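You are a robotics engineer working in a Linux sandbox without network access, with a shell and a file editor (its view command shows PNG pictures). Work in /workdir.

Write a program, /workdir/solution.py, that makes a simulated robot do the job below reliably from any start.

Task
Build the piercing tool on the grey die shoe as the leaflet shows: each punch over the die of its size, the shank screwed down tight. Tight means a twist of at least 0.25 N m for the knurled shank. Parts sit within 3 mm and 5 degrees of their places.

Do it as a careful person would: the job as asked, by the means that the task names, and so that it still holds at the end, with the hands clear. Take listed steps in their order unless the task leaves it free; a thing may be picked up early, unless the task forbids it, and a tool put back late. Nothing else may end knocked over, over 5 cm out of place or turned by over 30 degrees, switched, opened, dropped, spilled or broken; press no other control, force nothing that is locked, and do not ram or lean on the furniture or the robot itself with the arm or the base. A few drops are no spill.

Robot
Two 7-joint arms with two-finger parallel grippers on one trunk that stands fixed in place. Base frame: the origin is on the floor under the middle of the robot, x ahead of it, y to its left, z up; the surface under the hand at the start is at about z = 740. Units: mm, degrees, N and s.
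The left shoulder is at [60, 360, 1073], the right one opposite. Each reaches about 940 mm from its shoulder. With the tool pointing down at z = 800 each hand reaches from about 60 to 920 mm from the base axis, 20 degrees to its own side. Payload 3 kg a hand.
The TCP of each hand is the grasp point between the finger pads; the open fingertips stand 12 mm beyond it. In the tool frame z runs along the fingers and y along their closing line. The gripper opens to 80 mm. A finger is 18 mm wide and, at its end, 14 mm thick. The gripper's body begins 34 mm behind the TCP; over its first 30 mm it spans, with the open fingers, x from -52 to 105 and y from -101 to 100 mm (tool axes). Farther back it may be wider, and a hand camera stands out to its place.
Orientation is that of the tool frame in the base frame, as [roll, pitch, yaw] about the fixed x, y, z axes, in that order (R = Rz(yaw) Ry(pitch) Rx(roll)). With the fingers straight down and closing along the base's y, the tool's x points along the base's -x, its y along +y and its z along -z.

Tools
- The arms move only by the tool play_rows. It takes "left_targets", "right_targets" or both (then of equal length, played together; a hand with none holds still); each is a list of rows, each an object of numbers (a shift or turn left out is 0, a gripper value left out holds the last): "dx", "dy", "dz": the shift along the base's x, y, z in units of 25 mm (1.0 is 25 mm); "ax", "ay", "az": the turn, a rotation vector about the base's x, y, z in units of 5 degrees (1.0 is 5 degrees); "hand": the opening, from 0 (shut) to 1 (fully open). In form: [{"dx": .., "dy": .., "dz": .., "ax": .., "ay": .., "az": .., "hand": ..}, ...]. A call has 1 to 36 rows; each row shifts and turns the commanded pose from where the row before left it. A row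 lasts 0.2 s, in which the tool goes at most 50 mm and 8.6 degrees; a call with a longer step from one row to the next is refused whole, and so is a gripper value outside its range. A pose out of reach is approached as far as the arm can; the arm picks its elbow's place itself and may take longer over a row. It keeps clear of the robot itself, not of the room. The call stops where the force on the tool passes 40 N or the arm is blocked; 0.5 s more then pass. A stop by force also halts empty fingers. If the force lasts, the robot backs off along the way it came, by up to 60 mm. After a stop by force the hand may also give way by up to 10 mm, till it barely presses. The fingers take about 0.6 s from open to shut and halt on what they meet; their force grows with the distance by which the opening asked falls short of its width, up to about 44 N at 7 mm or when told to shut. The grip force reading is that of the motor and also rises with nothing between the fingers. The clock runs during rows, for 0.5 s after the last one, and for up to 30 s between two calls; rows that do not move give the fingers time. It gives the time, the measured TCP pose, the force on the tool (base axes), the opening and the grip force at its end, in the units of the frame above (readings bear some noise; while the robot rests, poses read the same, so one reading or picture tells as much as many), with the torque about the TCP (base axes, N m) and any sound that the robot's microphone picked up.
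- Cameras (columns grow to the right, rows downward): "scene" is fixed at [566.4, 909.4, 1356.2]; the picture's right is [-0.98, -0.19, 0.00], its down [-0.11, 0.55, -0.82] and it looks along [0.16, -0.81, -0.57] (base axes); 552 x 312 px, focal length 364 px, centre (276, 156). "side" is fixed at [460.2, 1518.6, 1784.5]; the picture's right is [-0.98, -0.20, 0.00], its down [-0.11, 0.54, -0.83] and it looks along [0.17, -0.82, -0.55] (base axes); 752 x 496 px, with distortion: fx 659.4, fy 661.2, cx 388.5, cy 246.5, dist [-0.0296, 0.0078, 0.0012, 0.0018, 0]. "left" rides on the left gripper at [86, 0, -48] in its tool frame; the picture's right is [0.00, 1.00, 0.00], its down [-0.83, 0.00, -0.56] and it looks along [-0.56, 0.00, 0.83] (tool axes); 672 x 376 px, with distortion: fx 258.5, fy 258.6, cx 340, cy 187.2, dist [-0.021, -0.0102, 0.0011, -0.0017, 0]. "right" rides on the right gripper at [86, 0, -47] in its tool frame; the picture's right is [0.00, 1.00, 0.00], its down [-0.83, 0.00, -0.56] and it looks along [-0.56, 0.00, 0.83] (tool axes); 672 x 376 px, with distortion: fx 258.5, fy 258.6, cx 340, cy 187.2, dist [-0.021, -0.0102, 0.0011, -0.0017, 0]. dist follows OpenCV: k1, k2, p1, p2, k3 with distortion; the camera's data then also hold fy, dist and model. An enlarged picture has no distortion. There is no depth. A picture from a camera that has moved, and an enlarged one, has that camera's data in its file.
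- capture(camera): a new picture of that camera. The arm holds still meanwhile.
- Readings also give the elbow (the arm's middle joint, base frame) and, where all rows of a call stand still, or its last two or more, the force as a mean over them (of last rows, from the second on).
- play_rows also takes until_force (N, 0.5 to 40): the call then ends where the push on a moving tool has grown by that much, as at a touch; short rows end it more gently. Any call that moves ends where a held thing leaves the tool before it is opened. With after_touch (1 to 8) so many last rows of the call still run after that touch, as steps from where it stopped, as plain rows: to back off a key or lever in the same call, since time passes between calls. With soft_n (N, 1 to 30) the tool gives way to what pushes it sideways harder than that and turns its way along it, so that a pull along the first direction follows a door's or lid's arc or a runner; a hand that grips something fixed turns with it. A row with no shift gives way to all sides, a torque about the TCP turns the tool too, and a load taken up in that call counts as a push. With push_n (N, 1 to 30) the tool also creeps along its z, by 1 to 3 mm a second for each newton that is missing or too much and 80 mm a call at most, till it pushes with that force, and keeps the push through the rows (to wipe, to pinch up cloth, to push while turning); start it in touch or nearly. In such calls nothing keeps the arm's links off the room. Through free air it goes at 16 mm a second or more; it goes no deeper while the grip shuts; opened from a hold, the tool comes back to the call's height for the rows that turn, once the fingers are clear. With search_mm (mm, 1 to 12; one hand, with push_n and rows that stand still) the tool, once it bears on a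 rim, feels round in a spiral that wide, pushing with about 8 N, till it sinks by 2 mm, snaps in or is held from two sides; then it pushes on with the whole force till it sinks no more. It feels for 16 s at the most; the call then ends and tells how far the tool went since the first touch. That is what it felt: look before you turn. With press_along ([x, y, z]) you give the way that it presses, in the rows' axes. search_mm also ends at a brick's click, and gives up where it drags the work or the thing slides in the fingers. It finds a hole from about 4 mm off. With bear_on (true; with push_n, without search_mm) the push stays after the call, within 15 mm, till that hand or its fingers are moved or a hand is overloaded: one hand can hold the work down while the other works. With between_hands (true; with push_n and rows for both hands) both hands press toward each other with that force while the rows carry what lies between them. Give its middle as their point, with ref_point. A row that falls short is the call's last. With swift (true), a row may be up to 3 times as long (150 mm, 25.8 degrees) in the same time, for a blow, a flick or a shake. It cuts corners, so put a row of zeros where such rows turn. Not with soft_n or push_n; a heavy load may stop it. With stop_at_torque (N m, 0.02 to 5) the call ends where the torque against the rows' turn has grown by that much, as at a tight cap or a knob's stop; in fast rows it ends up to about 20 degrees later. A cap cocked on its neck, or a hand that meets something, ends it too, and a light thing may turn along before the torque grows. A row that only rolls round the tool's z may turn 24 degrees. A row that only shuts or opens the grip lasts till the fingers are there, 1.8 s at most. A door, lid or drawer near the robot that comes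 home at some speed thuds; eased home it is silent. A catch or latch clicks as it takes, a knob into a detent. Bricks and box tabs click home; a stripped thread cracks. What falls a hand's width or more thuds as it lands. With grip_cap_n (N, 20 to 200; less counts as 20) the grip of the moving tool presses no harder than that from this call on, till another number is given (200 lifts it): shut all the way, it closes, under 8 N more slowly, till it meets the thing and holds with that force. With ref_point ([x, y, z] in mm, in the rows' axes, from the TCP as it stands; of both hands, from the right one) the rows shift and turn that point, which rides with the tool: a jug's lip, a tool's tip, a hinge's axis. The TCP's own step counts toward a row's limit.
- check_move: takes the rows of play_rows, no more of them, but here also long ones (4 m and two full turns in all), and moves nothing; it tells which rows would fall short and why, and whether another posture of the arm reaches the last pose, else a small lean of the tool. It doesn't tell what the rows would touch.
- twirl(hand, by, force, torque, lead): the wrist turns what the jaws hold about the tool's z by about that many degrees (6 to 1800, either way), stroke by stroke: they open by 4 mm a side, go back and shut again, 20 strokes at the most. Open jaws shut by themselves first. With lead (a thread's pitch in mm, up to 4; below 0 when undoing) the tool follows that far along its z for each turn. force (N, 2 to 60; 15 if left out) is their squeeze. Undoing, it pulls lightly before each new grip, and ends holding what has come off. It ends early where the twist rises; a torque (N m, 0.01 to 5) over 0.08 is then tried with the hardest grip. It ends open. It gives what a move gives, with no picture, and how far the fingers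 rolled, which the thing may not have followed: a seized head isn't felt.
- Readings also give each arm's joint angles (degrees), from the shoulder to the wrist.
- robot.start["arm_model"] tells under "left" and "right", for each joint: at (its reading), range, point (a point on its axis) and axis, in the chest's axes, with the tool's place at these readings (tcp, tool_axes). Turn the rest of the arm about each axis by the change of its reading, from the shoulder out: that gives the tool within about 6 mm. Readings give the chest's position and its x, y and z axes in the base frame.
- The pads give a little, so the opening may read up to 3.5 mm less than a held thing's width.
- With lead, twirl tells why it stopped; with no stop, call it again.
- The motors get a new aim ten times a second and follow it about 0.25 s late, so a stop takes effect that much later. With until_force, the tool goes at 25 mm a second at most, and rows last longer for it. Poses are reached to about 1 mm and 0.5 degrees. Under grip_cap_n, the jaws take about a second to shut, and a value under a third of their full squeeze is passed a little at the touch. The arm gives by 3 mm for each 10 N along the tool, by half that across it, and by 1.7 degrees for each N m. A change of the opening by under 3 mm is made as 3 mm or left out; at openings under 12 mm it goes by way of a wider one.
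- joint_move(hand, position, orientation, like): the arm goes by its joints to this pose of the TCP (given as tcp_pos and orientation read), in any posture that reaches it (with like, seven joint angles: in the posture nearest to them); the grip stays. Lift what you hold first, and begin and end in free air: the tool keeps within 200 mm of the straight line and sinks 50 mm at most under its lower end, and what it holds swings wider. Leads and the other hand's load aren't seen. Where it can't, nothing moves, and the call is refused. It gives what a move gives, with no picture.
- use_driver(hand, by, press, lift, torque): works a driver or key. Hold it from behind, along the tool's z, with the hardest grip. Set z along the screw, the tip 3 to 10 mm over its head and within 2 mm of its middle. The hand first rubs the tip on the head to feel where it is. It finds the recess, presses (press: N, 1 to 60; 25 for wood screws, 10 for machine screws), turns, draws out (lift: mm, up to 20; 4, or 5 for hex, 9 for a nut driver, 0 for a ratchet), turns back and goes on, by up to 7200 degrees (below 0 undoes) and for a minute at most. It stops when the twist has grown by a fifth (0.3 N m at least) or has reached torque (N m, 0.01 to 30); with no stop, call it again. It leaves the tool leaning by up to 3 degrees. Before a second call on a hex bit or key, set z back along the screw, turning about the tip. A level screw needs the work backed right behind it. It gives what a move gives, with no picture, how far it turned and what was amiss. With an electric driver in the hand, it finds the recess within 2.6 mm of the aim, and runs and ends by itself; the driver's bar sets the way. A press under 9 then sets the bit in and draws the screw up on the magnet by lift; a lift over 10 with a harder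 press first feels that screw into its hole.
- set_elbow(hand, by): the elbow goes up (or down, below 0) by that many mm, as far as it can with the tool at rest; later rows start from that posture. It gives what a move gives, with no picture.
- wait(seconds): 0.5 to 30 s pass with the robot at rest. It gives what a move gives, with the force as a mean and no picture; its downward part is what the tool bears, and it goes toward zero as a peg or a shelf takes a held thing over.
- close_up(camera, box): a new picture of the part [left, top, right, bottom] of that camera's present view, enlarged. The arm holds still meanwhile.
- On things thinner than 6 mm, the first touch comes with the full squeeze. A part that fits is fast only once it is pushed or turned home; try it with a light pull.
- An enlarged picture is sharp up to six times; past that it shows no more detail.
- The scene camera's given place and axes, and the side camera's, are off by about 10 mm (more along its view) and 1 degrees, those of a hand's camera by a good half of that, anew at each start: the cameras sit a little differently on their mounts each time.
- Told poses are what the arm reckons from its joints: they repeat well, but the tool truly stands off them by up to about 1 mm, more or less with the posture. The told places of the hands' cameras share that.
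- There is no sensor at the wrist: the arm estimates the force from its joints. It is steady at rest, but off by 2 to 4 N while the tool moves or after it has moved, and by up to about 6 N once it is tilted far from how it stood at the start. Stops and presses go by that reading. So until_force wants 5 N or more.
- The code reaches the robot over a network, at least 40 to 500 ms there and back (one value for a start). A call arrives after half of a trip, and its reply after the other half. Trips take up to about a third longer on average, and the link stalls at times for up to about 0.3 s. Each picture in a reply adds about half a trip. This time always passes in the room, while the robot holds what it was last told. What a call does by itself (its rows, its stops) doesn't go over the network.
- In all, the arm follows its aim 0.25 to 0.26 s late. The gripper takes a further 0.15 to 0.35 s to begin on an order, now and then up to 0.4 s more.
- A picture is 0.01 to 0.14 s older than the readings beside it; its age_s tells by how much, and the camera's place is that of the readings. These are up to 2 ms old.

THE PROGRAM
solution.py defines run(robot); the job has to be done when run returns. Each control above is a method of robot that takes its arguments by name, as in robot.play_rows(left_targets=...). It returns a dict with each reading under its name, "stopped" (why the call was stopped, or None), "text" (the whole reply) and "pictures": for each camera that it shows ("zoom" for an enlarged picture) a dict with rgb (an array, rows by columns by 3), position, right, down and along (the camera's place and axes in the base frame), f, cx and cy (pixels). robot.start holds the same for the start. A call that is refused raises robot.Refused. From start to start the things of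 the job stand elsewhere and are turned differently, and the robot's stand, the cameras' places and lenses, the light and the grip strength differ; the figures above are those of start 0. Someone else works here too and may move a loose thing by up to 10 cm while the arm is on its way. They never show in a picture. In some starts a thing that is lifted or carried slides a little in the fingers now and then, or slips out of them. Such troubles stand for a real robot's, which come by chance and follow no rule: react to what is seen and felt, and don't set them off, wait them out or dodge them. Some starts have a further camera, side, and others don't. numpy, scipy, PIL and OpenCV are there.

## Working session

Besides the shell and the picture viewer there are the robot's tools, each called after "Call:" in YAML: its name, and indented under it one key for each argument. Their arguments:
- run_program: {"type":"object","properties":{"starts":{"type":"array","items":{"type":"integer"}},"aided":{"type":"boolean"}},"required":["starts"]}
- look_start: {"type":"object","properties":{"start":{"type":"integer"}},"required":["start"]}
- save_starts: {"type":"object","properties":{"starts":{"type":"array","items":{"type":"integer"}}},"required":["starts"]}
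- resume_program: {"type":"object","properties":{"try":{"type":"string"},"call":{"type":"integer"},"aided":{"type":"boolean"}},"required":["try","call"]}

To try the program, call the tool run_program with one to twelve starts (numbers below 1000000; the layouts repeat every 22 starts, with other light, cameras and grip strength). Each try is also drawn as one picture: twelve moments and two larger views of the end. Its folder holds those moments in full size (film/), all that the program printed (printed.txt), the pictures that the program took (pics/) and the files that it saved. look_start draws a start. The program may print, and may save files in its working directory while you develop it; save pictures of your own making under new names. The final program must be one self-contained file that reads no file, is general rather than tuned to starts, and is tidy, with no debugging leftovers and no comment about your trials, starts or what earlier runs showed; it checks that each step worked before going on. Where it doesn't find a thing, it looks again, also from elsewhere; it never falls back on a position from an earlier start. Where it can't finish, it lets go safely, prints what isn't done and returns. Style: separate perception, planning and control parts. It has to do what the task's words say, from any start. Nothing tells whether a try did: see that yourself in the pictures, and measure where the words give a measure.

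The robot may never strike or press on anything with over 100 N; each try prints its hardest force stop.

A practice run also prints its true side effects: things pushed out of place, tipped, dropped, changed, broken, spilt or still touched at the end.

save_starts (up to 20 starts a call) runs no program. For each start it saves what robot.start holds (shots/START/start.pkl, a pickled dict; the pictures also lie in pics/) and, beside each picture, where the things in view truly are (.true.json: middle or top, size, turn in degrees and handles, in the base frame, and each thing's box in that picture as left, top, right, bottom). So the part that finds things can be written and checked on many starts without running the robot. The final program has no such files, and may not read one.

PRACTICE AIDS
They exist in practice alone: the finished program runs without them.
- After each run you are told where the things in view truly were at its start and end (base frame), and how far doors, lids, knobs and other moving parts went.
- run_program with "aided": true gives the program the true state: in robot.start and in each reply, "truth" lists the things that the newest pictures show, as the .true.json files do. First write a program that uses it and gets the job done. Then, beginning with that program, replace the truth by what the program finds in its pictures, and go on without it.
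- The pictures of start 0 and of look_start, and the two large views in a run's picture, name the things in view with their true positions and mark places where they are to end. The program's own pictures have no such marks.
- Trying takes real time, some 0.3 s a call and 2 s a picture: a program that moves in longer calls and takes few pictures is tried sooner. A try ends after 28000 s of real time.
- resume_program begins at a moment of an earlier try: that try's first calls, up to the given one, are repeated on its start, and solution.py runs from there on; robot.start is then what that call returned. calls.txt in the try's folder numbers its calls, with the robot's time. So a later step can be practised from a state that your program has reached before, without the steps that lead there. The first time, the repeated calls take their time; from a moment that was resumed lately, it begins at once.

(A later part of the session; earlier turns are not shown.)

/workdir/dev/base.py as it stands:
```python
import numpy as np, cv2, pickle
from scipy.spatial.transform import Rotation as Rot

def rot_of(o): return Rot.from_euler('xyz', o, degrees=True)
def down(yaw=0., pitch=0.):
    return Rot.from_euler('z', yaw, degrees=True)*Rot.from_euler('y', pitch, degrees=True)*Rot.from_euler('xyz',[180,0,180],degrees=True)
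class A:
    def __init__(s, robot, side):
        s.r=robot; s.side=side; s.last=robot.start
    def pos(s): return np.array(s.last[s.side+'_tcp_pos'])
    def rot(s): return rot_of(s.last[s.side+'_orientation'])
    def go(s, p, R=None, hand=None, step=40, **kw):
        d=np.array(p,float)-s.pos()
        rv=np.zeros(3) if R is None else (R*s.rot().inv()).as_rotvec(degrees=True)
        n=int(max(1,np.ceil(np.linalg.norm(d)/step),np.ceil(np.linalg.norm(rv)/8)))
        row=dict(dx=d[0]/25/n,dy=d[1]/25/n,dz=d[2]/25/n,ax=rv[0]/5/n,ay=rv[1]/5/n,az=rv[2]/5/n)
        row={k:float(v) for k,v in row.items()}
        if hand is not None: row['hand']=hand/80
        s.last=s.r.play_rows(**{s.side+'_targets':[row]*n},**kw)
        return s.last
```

View /workdir/v/tops.png

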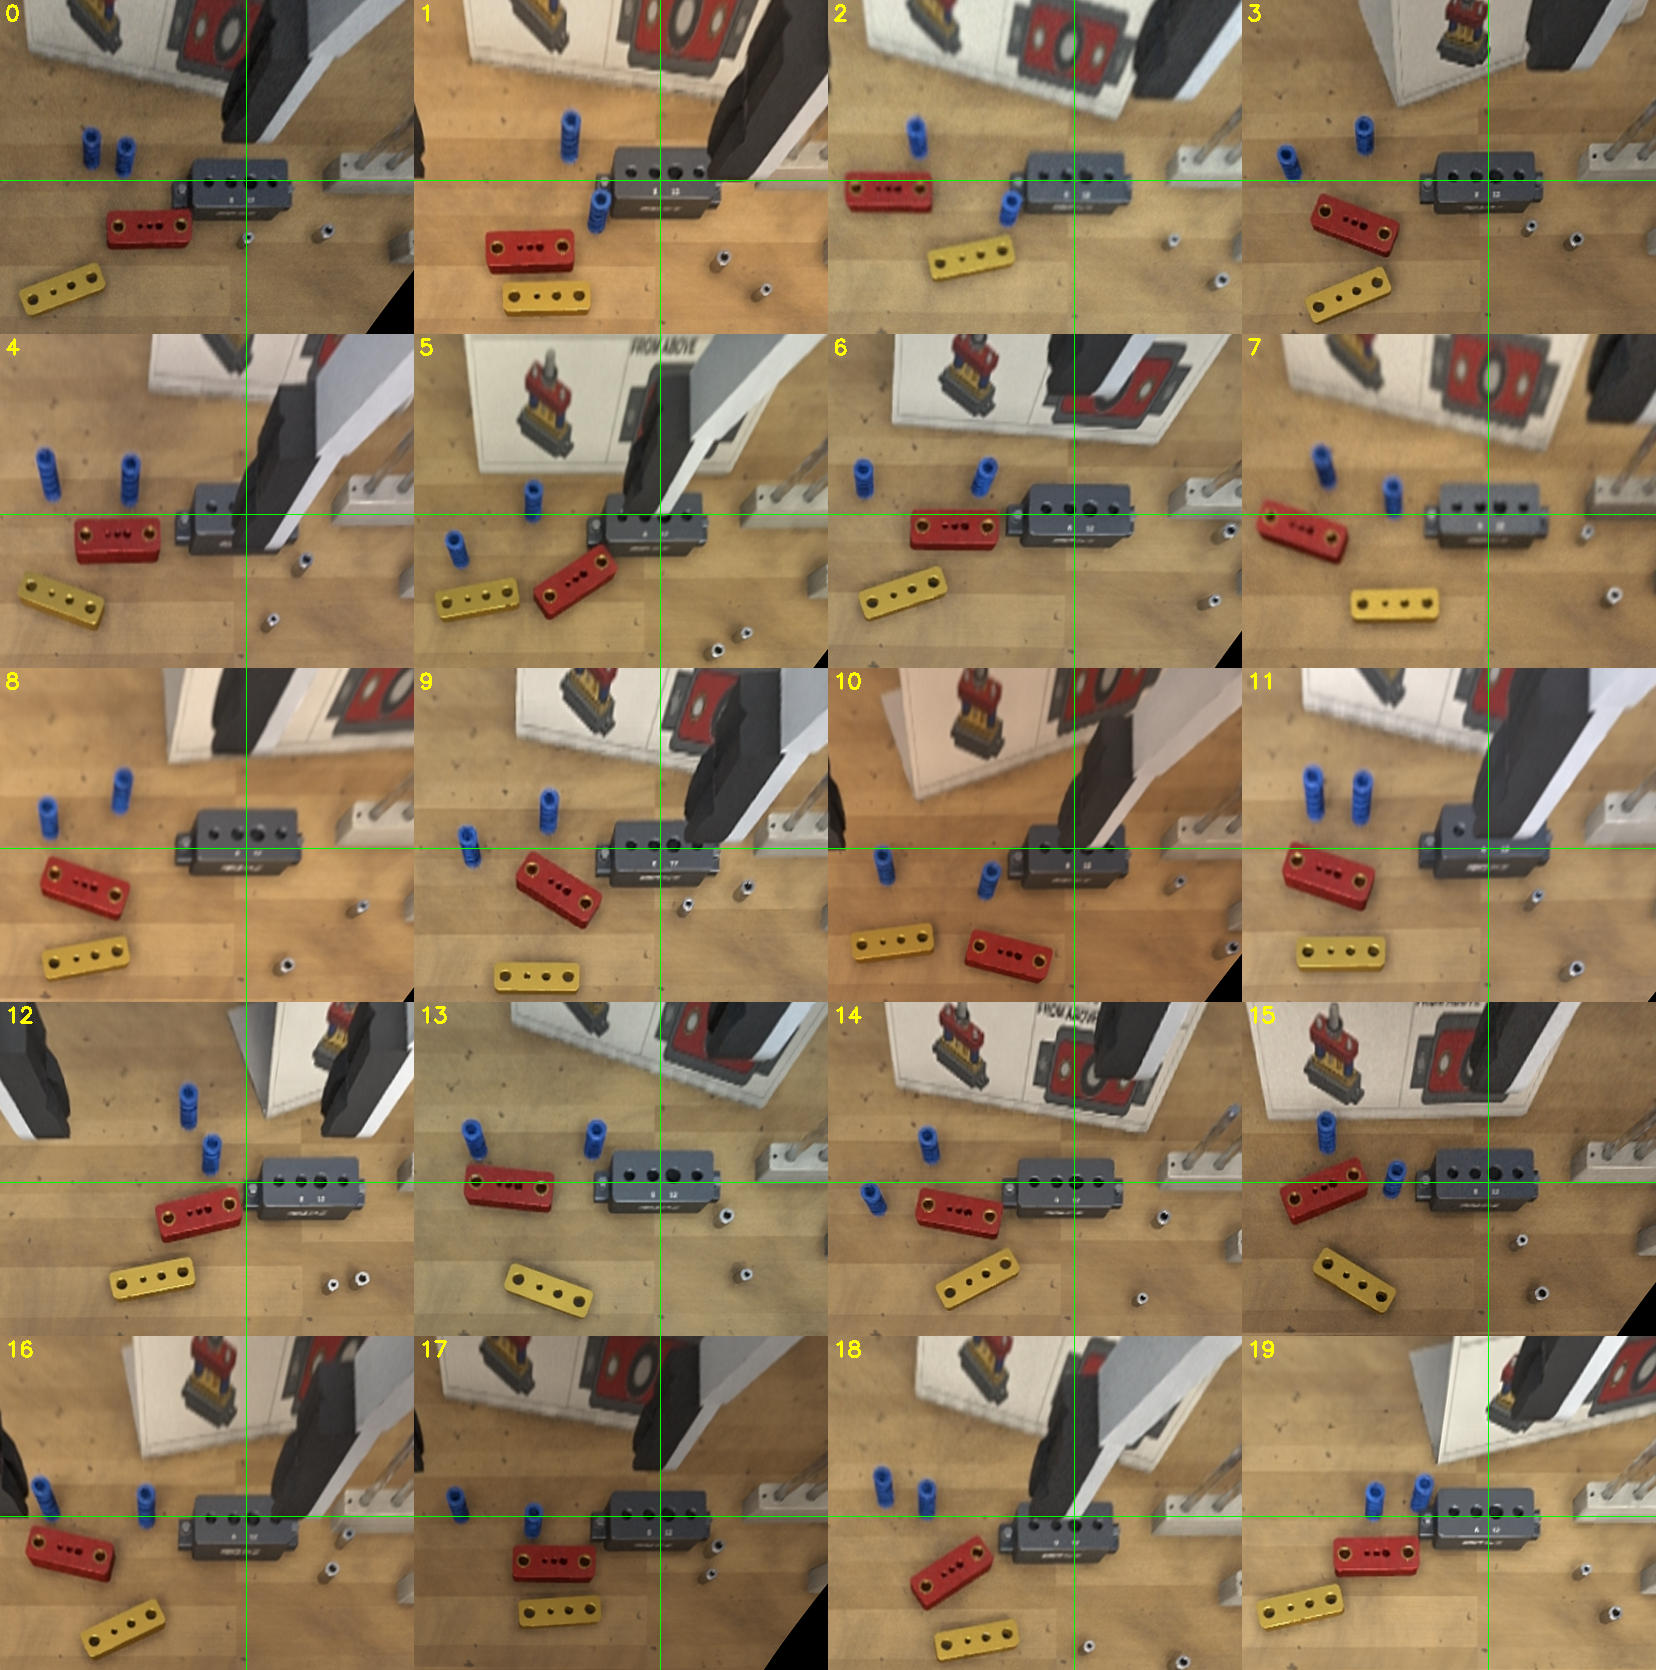

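```bash
cd /workdir; cat >> dev/base.py <<'EOF'
def proj(c,P):
    d=np.array(P,float)-c['position']; z=d@c['along']; x=(d@c['right'])/z; y=(d@c['down'])/z
    if 'dist' in c:
        k1,k2,p1,p2,k3=c['dist']; r2=x*x+y*y; g=1+k1*r2+k2*r2*r2+k3*r2**3
        x,y=x*g+2*p1*x*y+p2*(r2+2*x*x), y*g+p1*(r2+2*y*y)+2*p2*x*y
    return c['cx']+c['f']*x, c['cy']+c.get('fy',c['f'])*y
def zoom(robot,cam,P,w,asp=9/16,c=None):
    c=c or robot.capture(camera=cam)['pictures'][cam]
    u,v=proj(c,P); z=(np.array(P)-c['position'])@c['along']; h=w/2*c['f']/z
    try:
        r=robot.close_up(camera=cam,box=[float(u-h),float(v-h*asp),float(u+h),float(v+h*asp)])
    except robot.Refused as e:
        print('refused',e); return
    z=r['pictures']['zoom']; print(cam,P,[round(q) for q in (u-h,v-h*asp,u+h,v+h*asp)],r['text'],z['rgb'].shape,z['cx'],z['cy'],z['f'])
    return r
EOF
cat dev/base.py > solution.py; cat >> solution.py <<'EOF'
def run(robot):
    L=A(robot,'left'); R=A(robot,'right')
    r=L.go([640,330,900],down(0,0))
    zoom(robot,'left',[631,409,754],170)
    zoom(robot,'left',[730,269,756],170)
    r=L.go([800,330,850],down(0,0))
    zoom(robot,'left',[845,335,756],110)
    zoom(robot,'left',[730,269,756],170,asp=1)
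    r=L.go([780,140,860],down(0,0))
    zoom(robot,'left',[780,140,770],150)
    zoom(robot,'left',[712,110,756],50)
    r=L.go([640,140,830],down(0,0))
    zoom(robot,'left',[780,140,770],220)
    r=R.go([740,-135,880],down(0,0))
    zoom(robot,'right',[820,-85,800],200)
    zoom(robot,'right',[820,-185,790],150)
    zoom(robot,'right',[700,-180,790],120)
    r=R.go([600,-180,800],down(0,0))
    zoom(robot,'right',[700,-180,775],130)
    zoom(robot,'right',[820,-135,790],260)
    r=R.go([600,-180,900],down(0,0))
    r=R.go([600,-100,900],down(90,-50)); print(r['text'])
    r=L.go([600,200,900],down(0,0))
    zoom(robot,'right',[590,200,940],330)
    r=L.go([600,200,900],down(90,0))
    zoom(robot,'right',[600,200,940],330)
    r=L.go([600,200,900],down(180,0)); print(r['text'])
    zoom(robot,'right',[600,200,940],330)
    robot.capture(camera='scene')
EOF
```

```text
(no output)
```

Call:
run_program:
  starts: [0]
  aided: true

```text
start 0: the program ran to its end; ended at 31 s after 42 calls; force stops 0; side effects: none; picture: runs/004_start0/film.png
truly, at the start (base frame, mm): stripper plate middle [631.0, 409.0, 747.0], turned -70.0 degrees; top plate middle [730.0, 269.0, 748.0], turned -89.0 degrees; guide pillar middle [820.0, -60.0, 790.0], turned -90.0 degrees; small die button middle [712.0, 110.0, 748.0], turned -68.0 degrees; blue die spring middle [838.0, 308.0, 756.0], turned -67.0 degrees; small punch middle [820.0, -160.0, 777.0], turned -90.0 degrees; guide pillar middle [820.0, -110.0, 790.0], turned -90.0 degrees; large die button middle [723.0, -19.0, 748.0], turned -93.0 degrees; blue die spring middle [853.0, 361.0, 756.0], turned -76.0 degrees; large punch middle [820.0, -210.0, 777.0], turned -90.0 degrees; knurled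 shank middle [700.0, -180.0, 772.0], turned -90.0 degrees
truly, at the end (base frame, mm): stripper plate middle [631.0, 409.0, 747.0], turned -70.0 degrees; top plate middle [730.0, 269.0, 748.0], turned -89.0 degrees; guide pillar middle [820.0, -60.0, 790.0], turned -90.0 degrees; small die button middle [712.0, 110.0, 748.0], turned -68.0 degrees; blue die spring middle [838.0, 308.0, 756.0], turned -67.0 degrees; small punch middle [820.0, -160.0, 777.0], turned -90.0 degrees; guide pillar middle [820.0, -110.0, 790.0], turned -90.0 degrees; large die button middle [723.0, -19.0, 748.0], turned -93.0 degrees; blue die spring middle [853.0, 361.0, 756.0], turned -76.0 degrees; large punch middle [820.0, -210.0, 777.0], turned -90.0 degrees; knurled shank middle [700.0, -180.0, 772.0], turned -90.0 degrees
[820, -85, 800] [274, 200, 533, 345] 2.51 times; it has an f, cx and cy of its own (378, 672, 3) 167.3 -31.7 648.5
right [820, -185, 790] [184, 210, 371, 315] 3.55 times; it has an f, cx and cy of its own (378, 672, 3) 559.8 -79.8 916.6
right [700, -180, 790] [147, 54, 367, 178] 2.96 times; it has an f, cx and cy of its own (378, 672, 3) 587.3 404.6 764.3
refused 419.0363642715633 is not a number from 0 to 376
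refused 523.85072563948 is not a number from 0 to 376
time: 22.4
left_tcp_pos: [639.1, 138.3, 829.5]
left_orientation: [179.9, 0.0, -179.9]
left_ft_force: [-0.7, 0.7, -0.4]
left_moment: [-0.2, -0.26, -0.01]
left_grip_width: 80.0
left_grip_force: 0.1
left_joint angles: [18.0, 32.2, 3.1, 111.5, -2.9, 36.4, 23.0]
left_elbow: [285.0, 282.1, 1296.8]
right_tcp_pos: [601.5, -99.1, 900.3]
right_orientation: [-179.3, 49.9, -89.2]
right_ft_force: [2.0, -1.7, -1.9]
right_moment: [0.14, 0.34, -0.1]
right_grip_width: 80.0
right_grip_force: 0.0
right_joint angles: [-35.7, 36.5, 56.3, 123.9, 42.6, 28.6, -115.9]
right_elbow: [283.0, -435.0, 1300.0]
right joints allow a turn about the tool's z of: [240.0, -160.0]
chest position: [0.0, 0.1, 1072.9]
chest axes: [[1.0, 0.0, -0.0001], [0.0, 1.0, 0.0], [0.0001, 0.0, 1.0]]
right [590, 200, 940] [235, 203, 458, 328] 2.96 times; it has an f, cx and cy of its own (378, 672, 3) 314.5 -46.3 766.4
right [600, 200, 940] [228, 203, 451, 328] 2.97 times; it has an f, cx and cy of its own (378, 672, 3) 335.0 -46.0 767.1
time: 30.6
left_tcp_pos: [599.7, 199.3, 900.6]
left_orientation: [-179.8, -0.4, -32.3]
left_ft_force: [-0.5, 0.1, -1.0]
left_moment: [-0.09, -0.24, -0.1]
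left_grip_width: 80.0
left_grip_force: 0.1
left_joint angles: [88.4, 98.8, -98.3, 118.2, 94.2, 101.1, 119.0]
left_elbow: [150.1, 47.9, 1035.9]
left hand out of reach, approached as far as the arm can: row 9 (row 9: joint 2, 7 at its end (1 is at the shoulder); short by 1.0 mm and 7.0 degrees)
right_tcp_pos: [600.6, -99.8, 900.0]
right_orientation: [-179.5, 49.9, -89.6]
right_ft_force: [0.3, -0.2, -0.5]
right_moment: [0.08, 0.07, -0.28]
right_grip_width: 80.0
right_grip_force: 0.1
right_joint angles: [-35.8, 36.5, 56.4, 124.1, 42.7, 28.5, -115.8]
right_elbow: [282.0, -436.2, 1300.1]
left joints allow a turn about the tool's z of: [320.0, 0.0]
chest position: [-0.1, 0.1, 1072.9]
chest axes: [[1.0, -0.0001, 0.0], [0.0001, 1.0, 0.0], [0.0, 0.0, 1.0]]
right [600, 200, 940] [228, 203, 451, 328] 2.97 times; it has an f, cx and cy of its own (378, 672, 3) 334.9 -46.0 767.1
```

```bash
cd /workdir; grep -E "^(left|right) \[|refused" runs/004_start0/printed.txt | head -12; cat > dev/sheet.py <<'EOF'
import sys,cv2,numpy as np,glob,os
def sheet(fs,out,cols=3,w=672,h=378):
    ims=[]
    for f in fs:
        im=cv2.imread(f) if isinstance(f,str) else f
        s=min(w/im.shape[1],h/im.shape[0]); im=cv2.resize(im,None,fx=s,fy=s,interpolation=cv2.INTER_AREA)
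        t=np.zeros((h,w,3),np.uint8); t[:im.shape[0],:im.shape[1]]=im[:h,:w]
        if isinstance(f,str): cv2.putText(t,os.path.basename(f)[:-4],(5,18),0,0.55,(0,255,255),2)
        ims.append(t)
    while len(ims)%cols: ims.append(ims[0]*0)
    cv2.imwrite(out,np.vstack([np.hstack(ims[i:i+cols]) for i in range(0,len(ims),cols)]))
if __name__=='__main__':
    w=int(os.environ.get('W',672))
    sheet(sys.argv[2:],sys.argv[1],int(os.environ.get('C',3)),w,int(w*9/16))
EOF
python3 dev/sheet.py v/a.png runs/004_start0/pics/*zoom.png
```

```text
left [631, 409, 754] [332, 70, 550, 192] 2.99 times; it has an f, cx and cy of its own (378, 672, 3) 22.9 362.1 773.4
left [730, 269, 756] [193, 178, 364, 274] 3.89 times; it has an f, cx and cy of its own (378, 672, 3) 576.1 36.5 1006.5
left [845, 335, 756] [272, 184, 421, 268] 4.47 times; it has an f, cx and cy of its own (378, 672, 3) 305.4 16.3 1155.4
refused -123.61199049320916 is not a number from 0 to 376
left [780, 140, 770] [219, 110, 460, 246] 2.75 times; it has an f, cx and cy of its own (378, 672, 3) 336.5 215.8 711.9
left [712, 110, 756] [234, 26, 330, 80] 6.69 times; it has an f, cx and cy of its own (378, 672, 3) 728.9 1098.9 1730.6
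refused 413.45859616081714 is not a number from 0 to 376
right [820, -85, 800] [274, 200, 533, 345] 2.51 times; it has an f, cx and cy of its own (378, 672, 3) 167.3 -31.7 648.5
right [820, -185, 790] [184, 210, 371, 315] 3.55 times; it has an f, cx and cy of its own (378, 672, 3) 559.8 -79.8 916.6
right [700, -180, 790] [147, 54, 367, 178] 2.96 times; it has an f, cx and cy of its own (378, 672, 3) 587.3 404.6 764.3
refused 419.0363642715633 is not a number from 0 to 376
refused 523.85072563948 is not a number from 0 to 376
```

View /workdir/v/a.png

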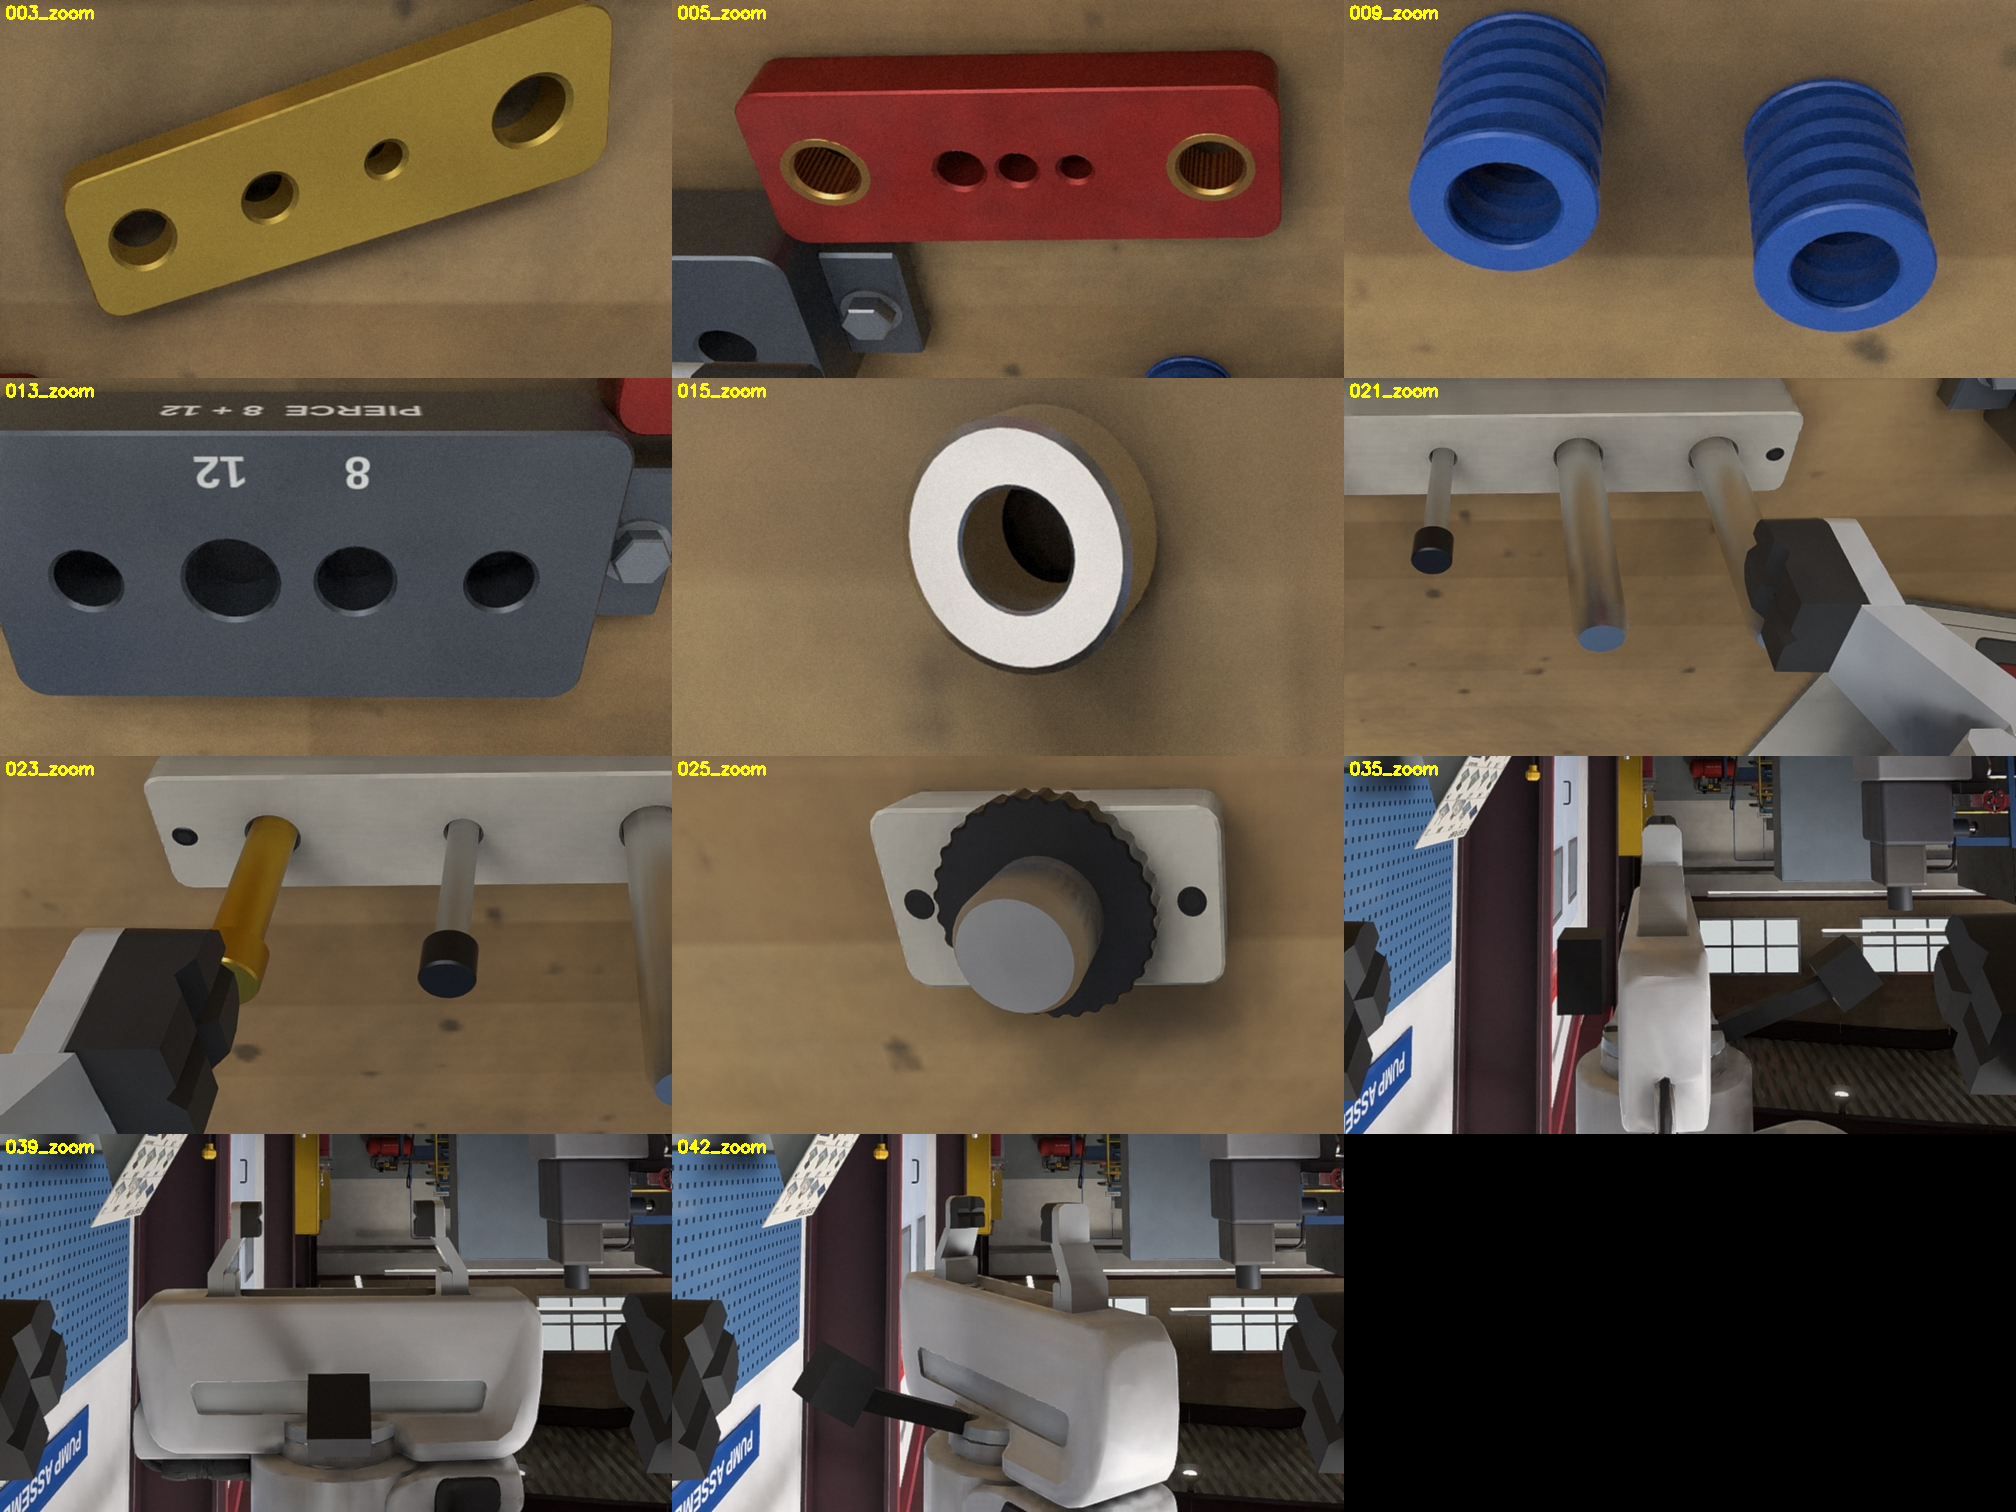

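```bash
cd /workdir; cat > dev/base.py <<'EOF'
import numpy as np, cv2, pickle
from scipy.spatial.transform import Rotation as Rot

def rot_of(o): return Rot.from_euler('xyz', o, degrees=True)
def down(yaw=0., pitch=0.):
    return Rot.from_euler('z', yaw, degrees=True)*Rot.from_euler('y', pitch, degrees=True)*Rot.from_euler('xyz',[180,0,180],degrees=True)
class A:
    def __init__(s, robot, side):
        s.r=robot; s.side=side; s.last=robot.start; s.p=s.pos(); s.R=s.rot()
    def pos(s): return np.array(s.last[s.side+'_tcp_pos'])
    def rot(s): return rot_of(s.last[s.side+'_orientation'])
    def go(s, p, R=None, hand=None, step=40, rest=0, **kw):
        d=np.array(p,float)-s.p
        rv=np.zeros(3) if R is None else (R*s.R.inv()).as_rotvec(degrees=True)
        n=int(max(1,np.ceil(np.linalg.norm(d)/step),np.ceil(np.linalg.norm(rv)/8)))
        row=dict(dx=d[0]/25/n,dy=d[1]/25/n,dz=d[2]/25/n,ax=rv[0]/5/n,ay=rv[1]/5/n,az=rv[2]/5/n)
        row={k:float(v) for k,v in row.items()}
        if hand is not None: row['hand']=hand/80
        s.last=s.r.play_rows(**{s.side+'_targets':[row]*n+[{'dx':0.}]*rest},**kw)
        s.p=np.array(p,float)
        if R is not None: s.R=R
        if s.last['stopped'] or 'out of reach' in s.last['text']: print('STOP',s.last['stopped'],[l for l in s.last['text'].split('\n') if 'reach' in l]); s.p=s.pos(); s.R=s.rot()
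        return s.last
    def err(s): return (s.pos()-s.p).round(2), (s.rot()*s.R.inv()).as_rotvec(degrees=True).round(2), s.last[s.side+'_ft_force']
    def wait(s,t): s.last=s.r.wait(seconds=t); return s.last
    def cam(s):
        Rm=s.rot().as_matrix(); c=dict(s.r.start['pictures'][s.side]); R0=rot_of(s.r.start[s.side+'_orientation']).as_matrix()
        T=Rm@R0.T
        for k in ('right','down','along'): c[k]=T@c[k]
        c['position']=s.pos()+T@(c['position']-np.array(s.r.start[s.side+'_tcp_pos']))
        return c
    def zoom(s,P,w):
        c=s.cam(); u,v=proj(c,P); z=(np.array(P)-c['position'])@c['along']; h=min(334,w/2*c['f']/z); g=h*9/16
        u=np.clip(u,h,672-h); v=np.clip(v,g,376-g)
        r=s.r.close_up(camera=s.side,box=[float(u-h),float(v-g),float(u+h),float(v+g)])
        return r
def proj(c,P):
    d=np.array(P,float)-c['position']; z=d@c['along']; x=(d@c['right'])/z; y=(d@c['down'])/z
    if 'dist' in c:
        k1,k2,p1,p2,k3=c['dist']; r2=x*x+y*y; g=1+k1*r2+k2*r2*r2+k3*r2**3
        x,y=x*g+2*p1*x*y+p2*(r2+2*x*x), y*g+p1*(r2+2*y*y)+2*p2*x*y
    return c['cx']+c['f']*x, c['cy']+c.get('fy',c['f'])*y
def aim(P,R,dist,up=0.):
    """TCP so that the camera looks at P from dist, P seen `up` degrees above the optical axis."""
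    a=np.radians(34.2-up)
    return np.array(P,float)-R.apply(np.array([86,0,-48])+dist*np.array([-np.sin(a),0,np.cos(a)]))
EOF
cat dev/base.py > solution.py; cat >> solution.py <<'EOF'
def run(robot):
    L=A(robot,'left'); R=A(robot,'right')
    L.go([780,140,900],down()); print(L.err())
    for i in range(4): L.wait(.5); print(' w',L.err())
    for d in ([.3,0,0],[.3,0,0],[0,.3,0],[0,.3,0],[0,-1,0],[-1,0,0],[0,0,-20],[0,0,-1]):
        L.go(L.p+d); print(d,L.err()); L.wait(1); print(' w',L.err())
    D=[]
    def shot(arm,name,P,w,R_,dist,up=10):
        arm.go(aim(P,R_,dist,up),R_,rest=3); r=arm.zoom(P,w); D.append(dict(name=name,side=arm.side,pic=r['pictures']['zoom'],last=arm.last,keys=list(r))); print(name,arm.p.round(),arm.err(),arm.last[arm.side+'_joint angles'])
    S=[780,140,778]
    for yaw,pitch,dist,up in [(0,0,170,10),(0,0,260,0),(0,0,240,25),(0,-20,190,10),(0,20,230,10),(40,0,190,10),(-40,0,190,10),(-90,0,190,10),(-135,0,200,10),(-180,10,190,10),(-180,30,190,10),(-90,0,200,10),(-20,0,220,10)]:
        shot(L,'shoe',S,190,down(yaw,pitch),dist,up)
    for name,P,w in [('top',[730,269,756],170),('strip',[631,409,754],170),('spring',[838,308,765],90),('bs',[712,110,750],60),('bl',[723,-19,750],60)]:
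        for yaw,pitch,dist,up in [(0,0,180,10),(-60,0,180,10),(-20,-15,200,-5)]:
            shot(L,name,P,w,down(yaw,pitch),dist,up)
    L.go([600,380,1000],down())
    for name,P,w in [('pillar',[820,-85,800],220),('punch',[820,-185,790],160),('shank',[700,-180,780],120)]:
        for yaw,pitch,dist,up in [(0,0,220,10),(30,-30,220,10),(-40,-15,200,10),(0,-50,240,10)]:
            shot(R,name,P,w,down(yaw,pitch),dist,up)
    R.go([600,-200,950],down(20,0))
    for yaw,pitch,dist,up in [(35,-10,240,10),(35,-35,260,10),(70,-10,260,10),(0,-10,260,10)]:
        shot(R,'shoe',S,190,down(yaw,pitch),dist,up)
    pickle.dump(D,open('geo.pkl','wb'))
    print(D[0]['keys'])
EOF
```

```text
(no output)
```

Call:
run_program:
  starts: [0]
  aided: true

```text
start 0: the program ran to its end; ended at 161 s after 111 calls; force stops 0; side effects: none; picture: runs/005_start0/film.png
truly, at the start (base frame, mm): stripper plate middle [631.0, 409.0, 747.0], turned -70.0 degrees; top plate middle [730.0, 269.0, 748.0], turned -89.0 degrees; guide pillar middle [820.0, -60.0, 790.0], turned -90.0 degrees; small die button middle [712.0, 110.0, 748.0], turned -68.0 degrees; blue die spring middle [838.0, 308.0, 756.0], turned -67.0 degrees; small punch middle [820.0, -160.0, 777.0], turned -90.0 degrees; guide pillar middle [820.0, -110.0, 790.0], turned -90.0 degrees; large die button middle [723.0, -19.0, 748.0], turned -93.0 degrees; blue die spring middle [853.0, 361.0, 756.0], turned -76.0 degrees; large punch middle [820.0, -210.0, 777.0], turned -90.0 degrees; knurled shank middle [700.0, -180.0, 772.0], turned -90.0 degrees
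truly, at the end (base frame, mm): stripper plate middle [631.0, 409.0, 747.0], turned -70.0 degrees; top plate middle [730.0, 269.0, 748.0], turned -89.0 degrees; guide pillar middle [820.0, -60.0, 790.0], turned -90.0 degrees; small die button middle [712.0, 110.0, 748.0], turned -68.0 degrees; blue die spring middle [838.0, 308.0, 756.0], turned -67.0 degrees; small punch middle [820.0, -160.0, 777.0], turned -90.0 degrees; guide pillar middle [820.0, -110.0, 790.0], turned -90.0 degrees; large die button middle [723.0, -19.0, 748.0], turned -93.0 degrees; blue die spring middle [853.0, 361.0, 756.0], turned -76.0 degrees; large punch middle [820.0, -210.0, 777.0], turned -90.0 degrees; knurled shank middle [700.0, -180.0, 772.0], turned -90.0 degrees; leaflet middle [1082.0, 238.0, 873.0], turned -103.0 degrees
 [-0.8, 0.6, 0.4]) [19.3, 71.6, 2.9, 21.2, -2.7, 87.1, 20.4]
pillar [ 751. -125.  930.] (array([ 0.94, -0.02, -0.22]), array([ 0.05, -0.09, -0.  ]), [1.1, 1.4, 0.3]) [5.5, 32.4, 13.8, 106.8, -0.6, 12.3, -14.1]
pillar [796. -65. 931.] (array([ 0.98, -0.47, -0.28]), array([0.06, 0.08, 0.1 ]), [-0.2, 1.0, -0.4]) [35.5, 52.9, -18.4, 62.9, 1.2, 59.2, 64.4]
pillar [681. -85. 900.] (array([ 0.48, -0.1 , -0.17]), array([-0.06, -0.  ,  0.02]), [-2.7, 1.4, -1.6]) [75.8, 49.6, -58.9, 121.3, -28.0, -17.2, 74.7]
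punch [ 816. -185.  943.] (array([ 0.58,  0.  , -0.67]), array([ 0.1, -0.1,  0. ]), [-0.2, 0.5, -0.7]) [8.8, 51.9, 7.3, 58.4, -6.0, 69.9, 15.4]
punch [ 751. -225.  920.] (array([ 0.34, -0.62, -0.82]), array([-0.15,  0.26,  0.  ]), [0.0, -0.2, -0.4]) [-13.0, 31.6, 24.4, 112.3, -2.0, 11.1, -23.1]
punch [ 796. -165.  921.] (array([ 1.18, -0.67, -0.88]), array([ 0.15, -0.12, -0.05]), [-0.3, -0.5, 1.4]) [28.2, 44.5, -15.2, 79.1, -2.6, 49.3, 59.6]
punch [ 681. -185.  890.] (array([ 0.88, -0.8 , -0.37]), array([ 0.19,  0.2 , -0.07]), [-0.1, 1.1, -1.2]) [67.2, 48.7, -58.4, 128.5, -25.9, -28.9, 65.7]
shank [ 696. -180.  933.] (array([ 0.28, -0.7 , -1.47]), array([-0.1, -0.1, -0. ]), [-0.4, -0.7, 1.2]) [2.7, 28.8, 14.8, 100.5, -9.2, 51.7, 21.5]
shank [ 631. -220.  910.] (array([ 0.94, -0.82, -1.62]), array([-0.1 , -0.17, -0.3 ]), [-1.2, 0.9, -1.4]) [-22.4, 19.5, 34.1, 137.4, -3.2, -1.9, -19.1]
shank [ 676. -160.  911.] (array([ 0.98, -0.87, -1.28]), array([-0.01,  0.14, -0.23]), [0.0, 0.3, 0.7]) [41.6, 27.5, -23.1, 110.9, -4.6, 36.6, 65.3]
shank [ 561. -180.  880.] (array([ 0.78, -1.  , -1.87]), array([-0.13,  0.4 , -0.15]), [-0.6, 2.0, -2.1]) [112.8, 78.1, -72.4, 137.8, 135.3, 28.3, -52.9]
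shoe [746. 116. 944.] (array([ 1.3 , -1.38, -2.16]), array([-0.41,  0.08, -0.35]), [0.0, 0.2, 1.2]) [53.1, 77.7, -66.9, 33.6, 65.8, 78.5, -12.3]
shoe [677.  68. 921.] (array([ 1.38, -1.7 , -2.04]), array([-0.23,  0.33, -0.3 ]), [-0.3, 0.8, -1.3]) [88.6, 64.6, -66.9, 96.6, 93.4, 39.6, -49.9]
STOP None ['right hand out of reach, approached as far as the arm can: row 6 (row 6: the arm is stretched; short by 3.0 mm and 1.0 degrees)']
shoe [761.  86. 958.] (array([0., 0., 0.]), array([0., 0., 0.]), [0.6, 0.2, -0.7]) [46.1, 76.6, -63.1, 28.1, 67.5, 82.5, -48.0]
shoe [727. 140. 961.] (array([-2.79,  0.6 , -0.6 ]), array([ 0.3 , -0.3 ,  0.05]), [-1.8, 0.9, 0.7]) [40.9, 67.5, -8.2, 29.9, 1.5, 74.4, 37.9]
['stopped', 'text', '2.23 times; it has an f, cx and cy of its own', 'truth', 'pictures']
```

```bash
cd /workdir; head -52 runs/005_start0/printed.txt | sed 's/array//g' | cut -c1-190; ls runs/005_start0; W=400 C=5 python3 dev/sheet.py v/a.png runs/005_start0/pics/*zoom.png
```

```text
(([ 0.4, -0.5,  0.3]), ([ 0.1,  0.1, -0.1]), [-0.1, 0.4, 0.5])
 w (([ 0.1, -0.3, -0.1]), ([-0. ,  0. , -0.1]), [-0.3, 0.2, 0.2])
 w (([ 0.1, -0.3, -0.1]), ([-0. ,  0. , -0.1]), [-0.2, 0.0, 0.3])
 w (([ 0.1, -0.3, -0.1]), ([-0. ,  0. , -0.1]), [-0.3, 0.0, 0.3])
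 w (([ 0.1, -0.3, -0.1]), ([-0. ,  0. , -0.1]), [-0.3, 0.0, 0.2])
[0.3, 0, 0] (([ 0.5, -0.2,  0.1]), ([-0. ,  0. , -0.1]), [-0.4, 0.2, 0.4])
 w (([ 0.4, -0.4,  0.2]), ([-0. ,  0. , -0.1]), [-0.2, 0.3, 0.3])
[0.3, 0, 0] (([ 0.1, -0.3,  0.2]), ([-0. ,  0. , -0.1]), [-0.3, 0.3, 0.3])
 w (([ 0.1, -0.4,  0.2]), ([-0. ,  0. , -0.1]), [-0.4, 0.2, 0.5])
[0, 0.3, 0] (([ 0.1, -0.6,  0.2]), ([-0. ,  0. , -0.1]), [-0.4, 0.3, 0.3])
 w (([ 0.1, -0.7,  0.2]), ([-0. ,  0. , -0.1]), [-0.3, 0.3, 0.2])
[0, 0.3, 0] (([-0.2, -0.1,  0. ]), ([-0. ,  0. , -0.1]), [-0.1, 0.4, 0.2])
 w (([-0.2, -0.1,  0.1]), ([-0. ,  0. , -0.1]), [-0.1, 0.5, 0.2])
[0, -1, 0] (([ 0.1, -0. , -0.1]), ([-0. ,  0. , -0.1]), [-0.4, 0.7, -0.1])
 w (([ 0.1,  0.1, -0.1]), ([-0. ,  0. , -0.1]), [-0.2, 0.7, -0.2])
[-1, 0, 0] (([ 0. , -0.3,  0. ]), ([-0. ,  0. , -0.1]), [-0.3, 0.3, -0.1])
 w (([ 0.1, -0.3,  0. ]), ([-0. ,  0. , -0.1]), [-0.3, 0.5, -0.1])
[0, 0, -20] (([ 0.1, -0.4,  0.7]), ([-0. ,  0. , -0.1]), [-0.2, 0.3, -0.6])
 w (([ 0.3, -0.4,  0.5]), ([-0. ,  0. , -0.1]), [-0.3, 0.1, -0.5])
[0, 0, -1] (([ 0.5, -0.6,  0.4]), ([-0. ,  0. , -0.1]), [-0.3, 0.2, -0.9])
 w (([ 0.5, -0.6,  0.5]), ([-0. ,  0. , -0.1]), [-0.4, 0.2, -0.8])
shoe [796. 140. 885.] (([-0.41,  0.3 , -0.16]), ([-0. ,  0. , -0.1]), [-1.5, 0.7, -0.3]) [13.5, 53.1, 4.9, 64.7, -4.5, 62.5, 18.5]
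shoe [720. 140. 945.] (([ 0.24, -0.1 ,  0.26]), ([-0. ,  0. , -0.1]), [-0.1, 0.9, -0.6]) [13.6, 33.1, 5.9, 90.1, -3.8, 57.0, 20.6]
shoe [828. 140. 967.] (([-0.23,  0.1 ,  0.09]), ([-0. ,  0. , -0.1]), [-1.2, 0.6, -0.3]) [14.4, 63.2, 4.5, 34.2, -4.1, 82.7, 16.9]
shoe [745. 140. 899.] (([ 0.13, -0.3 ,  0.48]), ([-0.19, -0.  ,  0.13]), [0.0, 1.7, -0.8]) [18.8, 34.1, -0.9, 102.3, -13.0, 25.0, 29.2]
STOP None ['left hand out of reach, approached as far as the arm can: row 5 (row 5: the arm is stretched; short by 12.0 mm and 5.0 degrees)']
shoe [802. 140. 923.] (([0., 0., 0.]), ([0., 0., 0.]), [-1.0, -1.0, -0.4]) [14.1, 66.9, 5.4, 32.7, -2.6, 88.3, 17.1]
shoe [786. 145. 903.] (([ 0.48, -0.12, -0.4 ]), ([ 0.13, -0.15, -0.2 ]), [0.2, 2.1, -0.4]) [17.4, 48.8, -1.3, 69.5, 1.0, 61.6, 55.9]
shoe [786. 135. 903.] (([ 0.38,  0.82, -0.6 ]), ([ 0.09, -0.21, -0.4 ]), [-0.7, 0.4, -1.5]) [9.4, 50.1, 11.9, 68.2, -10.5, 62.5, -18.4]
shoe [780. 132. 903.] (([ 0.9 ,  0.61, -0.9 ]), ([ 0. ,  0. , -0.3]), [-0.1, 0.6, 0.0]) [4.2, 50.3, 20.1, 69.7, -17.3, 62.8, -64.8]
shoe [777. 137. 912.] (([ 0.44,  0.54, -0.92]), ([ 0.  ,  0.28, -0.3 ]), [-0.5, -0.1, -1.0]) [-1.0, 50.4, 27.4, 70.7, -23.0, 64.4, -107.5]
shoe [750. 140. 900.] (([ 0.15,  1.1 , -1.29]), ([ 0.1 ,  0.1 , -0.08]), [0.6, 1.3, -0.5]) [-10.3, 43.6, 34.7, 91.0, -36.5, 46.6, -141.2]
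shoe [710. 140. 882.] (([ 0.28,  1.2 , -1.16]), ([ 0.17,  0.1 , -0.3 ]), [0.6, 0.4, -1.4]) [-1.5, 33.4, 18.5, 110.0, -63.9, 17.6, -110.2]
shoe [780. 136. 912.] (([ 0.7 ,  1.82, -0.42]), ([-0.3, -0.1, -0.3]), [-0.9, 0.2, -0.3]) [3.1, 49.2, 20.9, 70.6, -17.4, 63.0, -65.2]
shoe [776. 141. 931.] (([ 0.93,  1.37, -0.57]), ([ 0.12, -0.26, -0.2 ]), [-1.4, 0.6, -1.3]) [10.7, 45.2, 9.0, 72.4, -7.4, 62.8, 0.2]
top [742. 269. 872.] (([ 0.69,  1.  , -0.88]), ([-0.1,  0.1, -0.5]), [-1.0, 0.3, -0.9]) [3.8, 38.0, 4.3, 93.7, -3.4, 48.5, 9.0]
top [736. 258. 872.] (([ 0.29,  1.38, -0.78]), ([ 0.05, -0.09, -0.2 ]), [0.2, 0.1, -1.0]) [-4.5, 38.1, 15.0, 95.1, -12.5, 48.3, -44.4]
top [667. 292. 849.] (([ 0.5 ,  2.08, -1.09]), ([ 0.06, -0.13,  0.03]), [0.4, 0.4, -0.4]) [-4.5, 26.6, 10.0, 124.4, -1.8, 14.7, -14.4]
strip [643. 409. 870.] (([-0.01,  1.5 , -0.88]), ([ 0.2, -0.2, -0.3]), [-0.2, -0.5, -1.0]) [-6.5, 22.9, 1.6, 120.0, -1.3, 36.9, -4.3]
strip [637. 398. 870.] (([ 0.19,  1.58, -0.88]), ([ 0.14, -0.04, -0.1 ]), [-0.6, -0.2, -1.1]) [-15.8, 22.5, 11.9, 121.2, -7.7, 37.0, -58.8]
strip [568. 432. 847.] (([-0.4 ,  1.98, -0.99]), ([ 0.15, -0.16, -0.25]), [0.8, 0.3, -1.4]) [-24.3, 16.2, 16.5, 142.6, 17.0, 8.9, -45.7]
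spring [850. 308. 881.] (([-0.21,  2.  , -0.98]), ([ 0.1, -0. , -0.2]), [-1.2, 0.6, -0.8]) [4.4, 61.1, -1.5, 50.8, 1.3, 68.1, 3.0]
spring [844. 297. 881.] (([-1.01,  1.88, -0.58]), ([-0.09, -0.05, -0.  ]), [-0.7, -0.1, -1.0]) [0.2, 58.8, 7.6, 55.4, -7.0, 66.1, -52.9]
spring [775. 331. 858.] (([-1.1 ,  2.38, -0.79]), ([-0.03, -0.09, -0.2 ]), [-0.4, 0.2, -1.5]) [-2.5, 38.7, 4.7, 99.8, 4.4, 27.4, -23.0]
bs [724. 110. 866.] (([-1.21,  2.1 , -0.88]), ([ 0.2,  0.1, -0.3]), [-1.2, -0.4, -0.4]) [22.2, 41.8, -2.0, 87.9, 1.5, 50.5, 19.4]
bs [718.  99. 866.] (([-1.61,  2.38, -0.58]), ([-0.04, -0.14, -0.1 ]), [-0.6, 0.9, -0.8]) [13.8, 41.6, 9.3, 88.8, -8.0, 50.0, -34.2]
bs [649. 133. 843.] (([-1.4 ,  3.58, -0.89]), ([-0.09,  0.03, -0.23]), [0.3, 0.3, 0.0]) [19.9, 29.0, 0.9, 120.7, -1.7, 15.3, 1.9]
STOP None ['left hand out of reach, approached as far as the arm can: row 5 (row 5: the arm would meet the other arm; short by 35.0 mm and 5.0 degrees)']
bl [716.  14. 860.] (([0., 0., 0.]), ([0., 0., 0.]), [-0.1, 0.5, -0.7]) [-6.8, 61.4, 51.3, 77.2, -51.6, 62.2, 47.7]
STOP None ['left hand out of reach, approached as far as the arm can: row 3 (row 3: the arm would meet the other arm; short by 6.0 mm and 7.0 degrees)']
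bl [720.   3. 862.] (([0., 0., 0.]), ([0., 0., 0.]), [0.9, 0.0, -0.7]) [-12.8, 79.5, 75.9, 71.5, -76.7, 78.4, 38.1]
STOP None ['left hand out of reach, approached as far as the arm can: row 2 (row 2: the arm would meet the other arm; short by 6.0 mm and 1.0 degrees)']
calls.txt
film
film.png
geo.pkl
pics
printed.txt
solution.py
```

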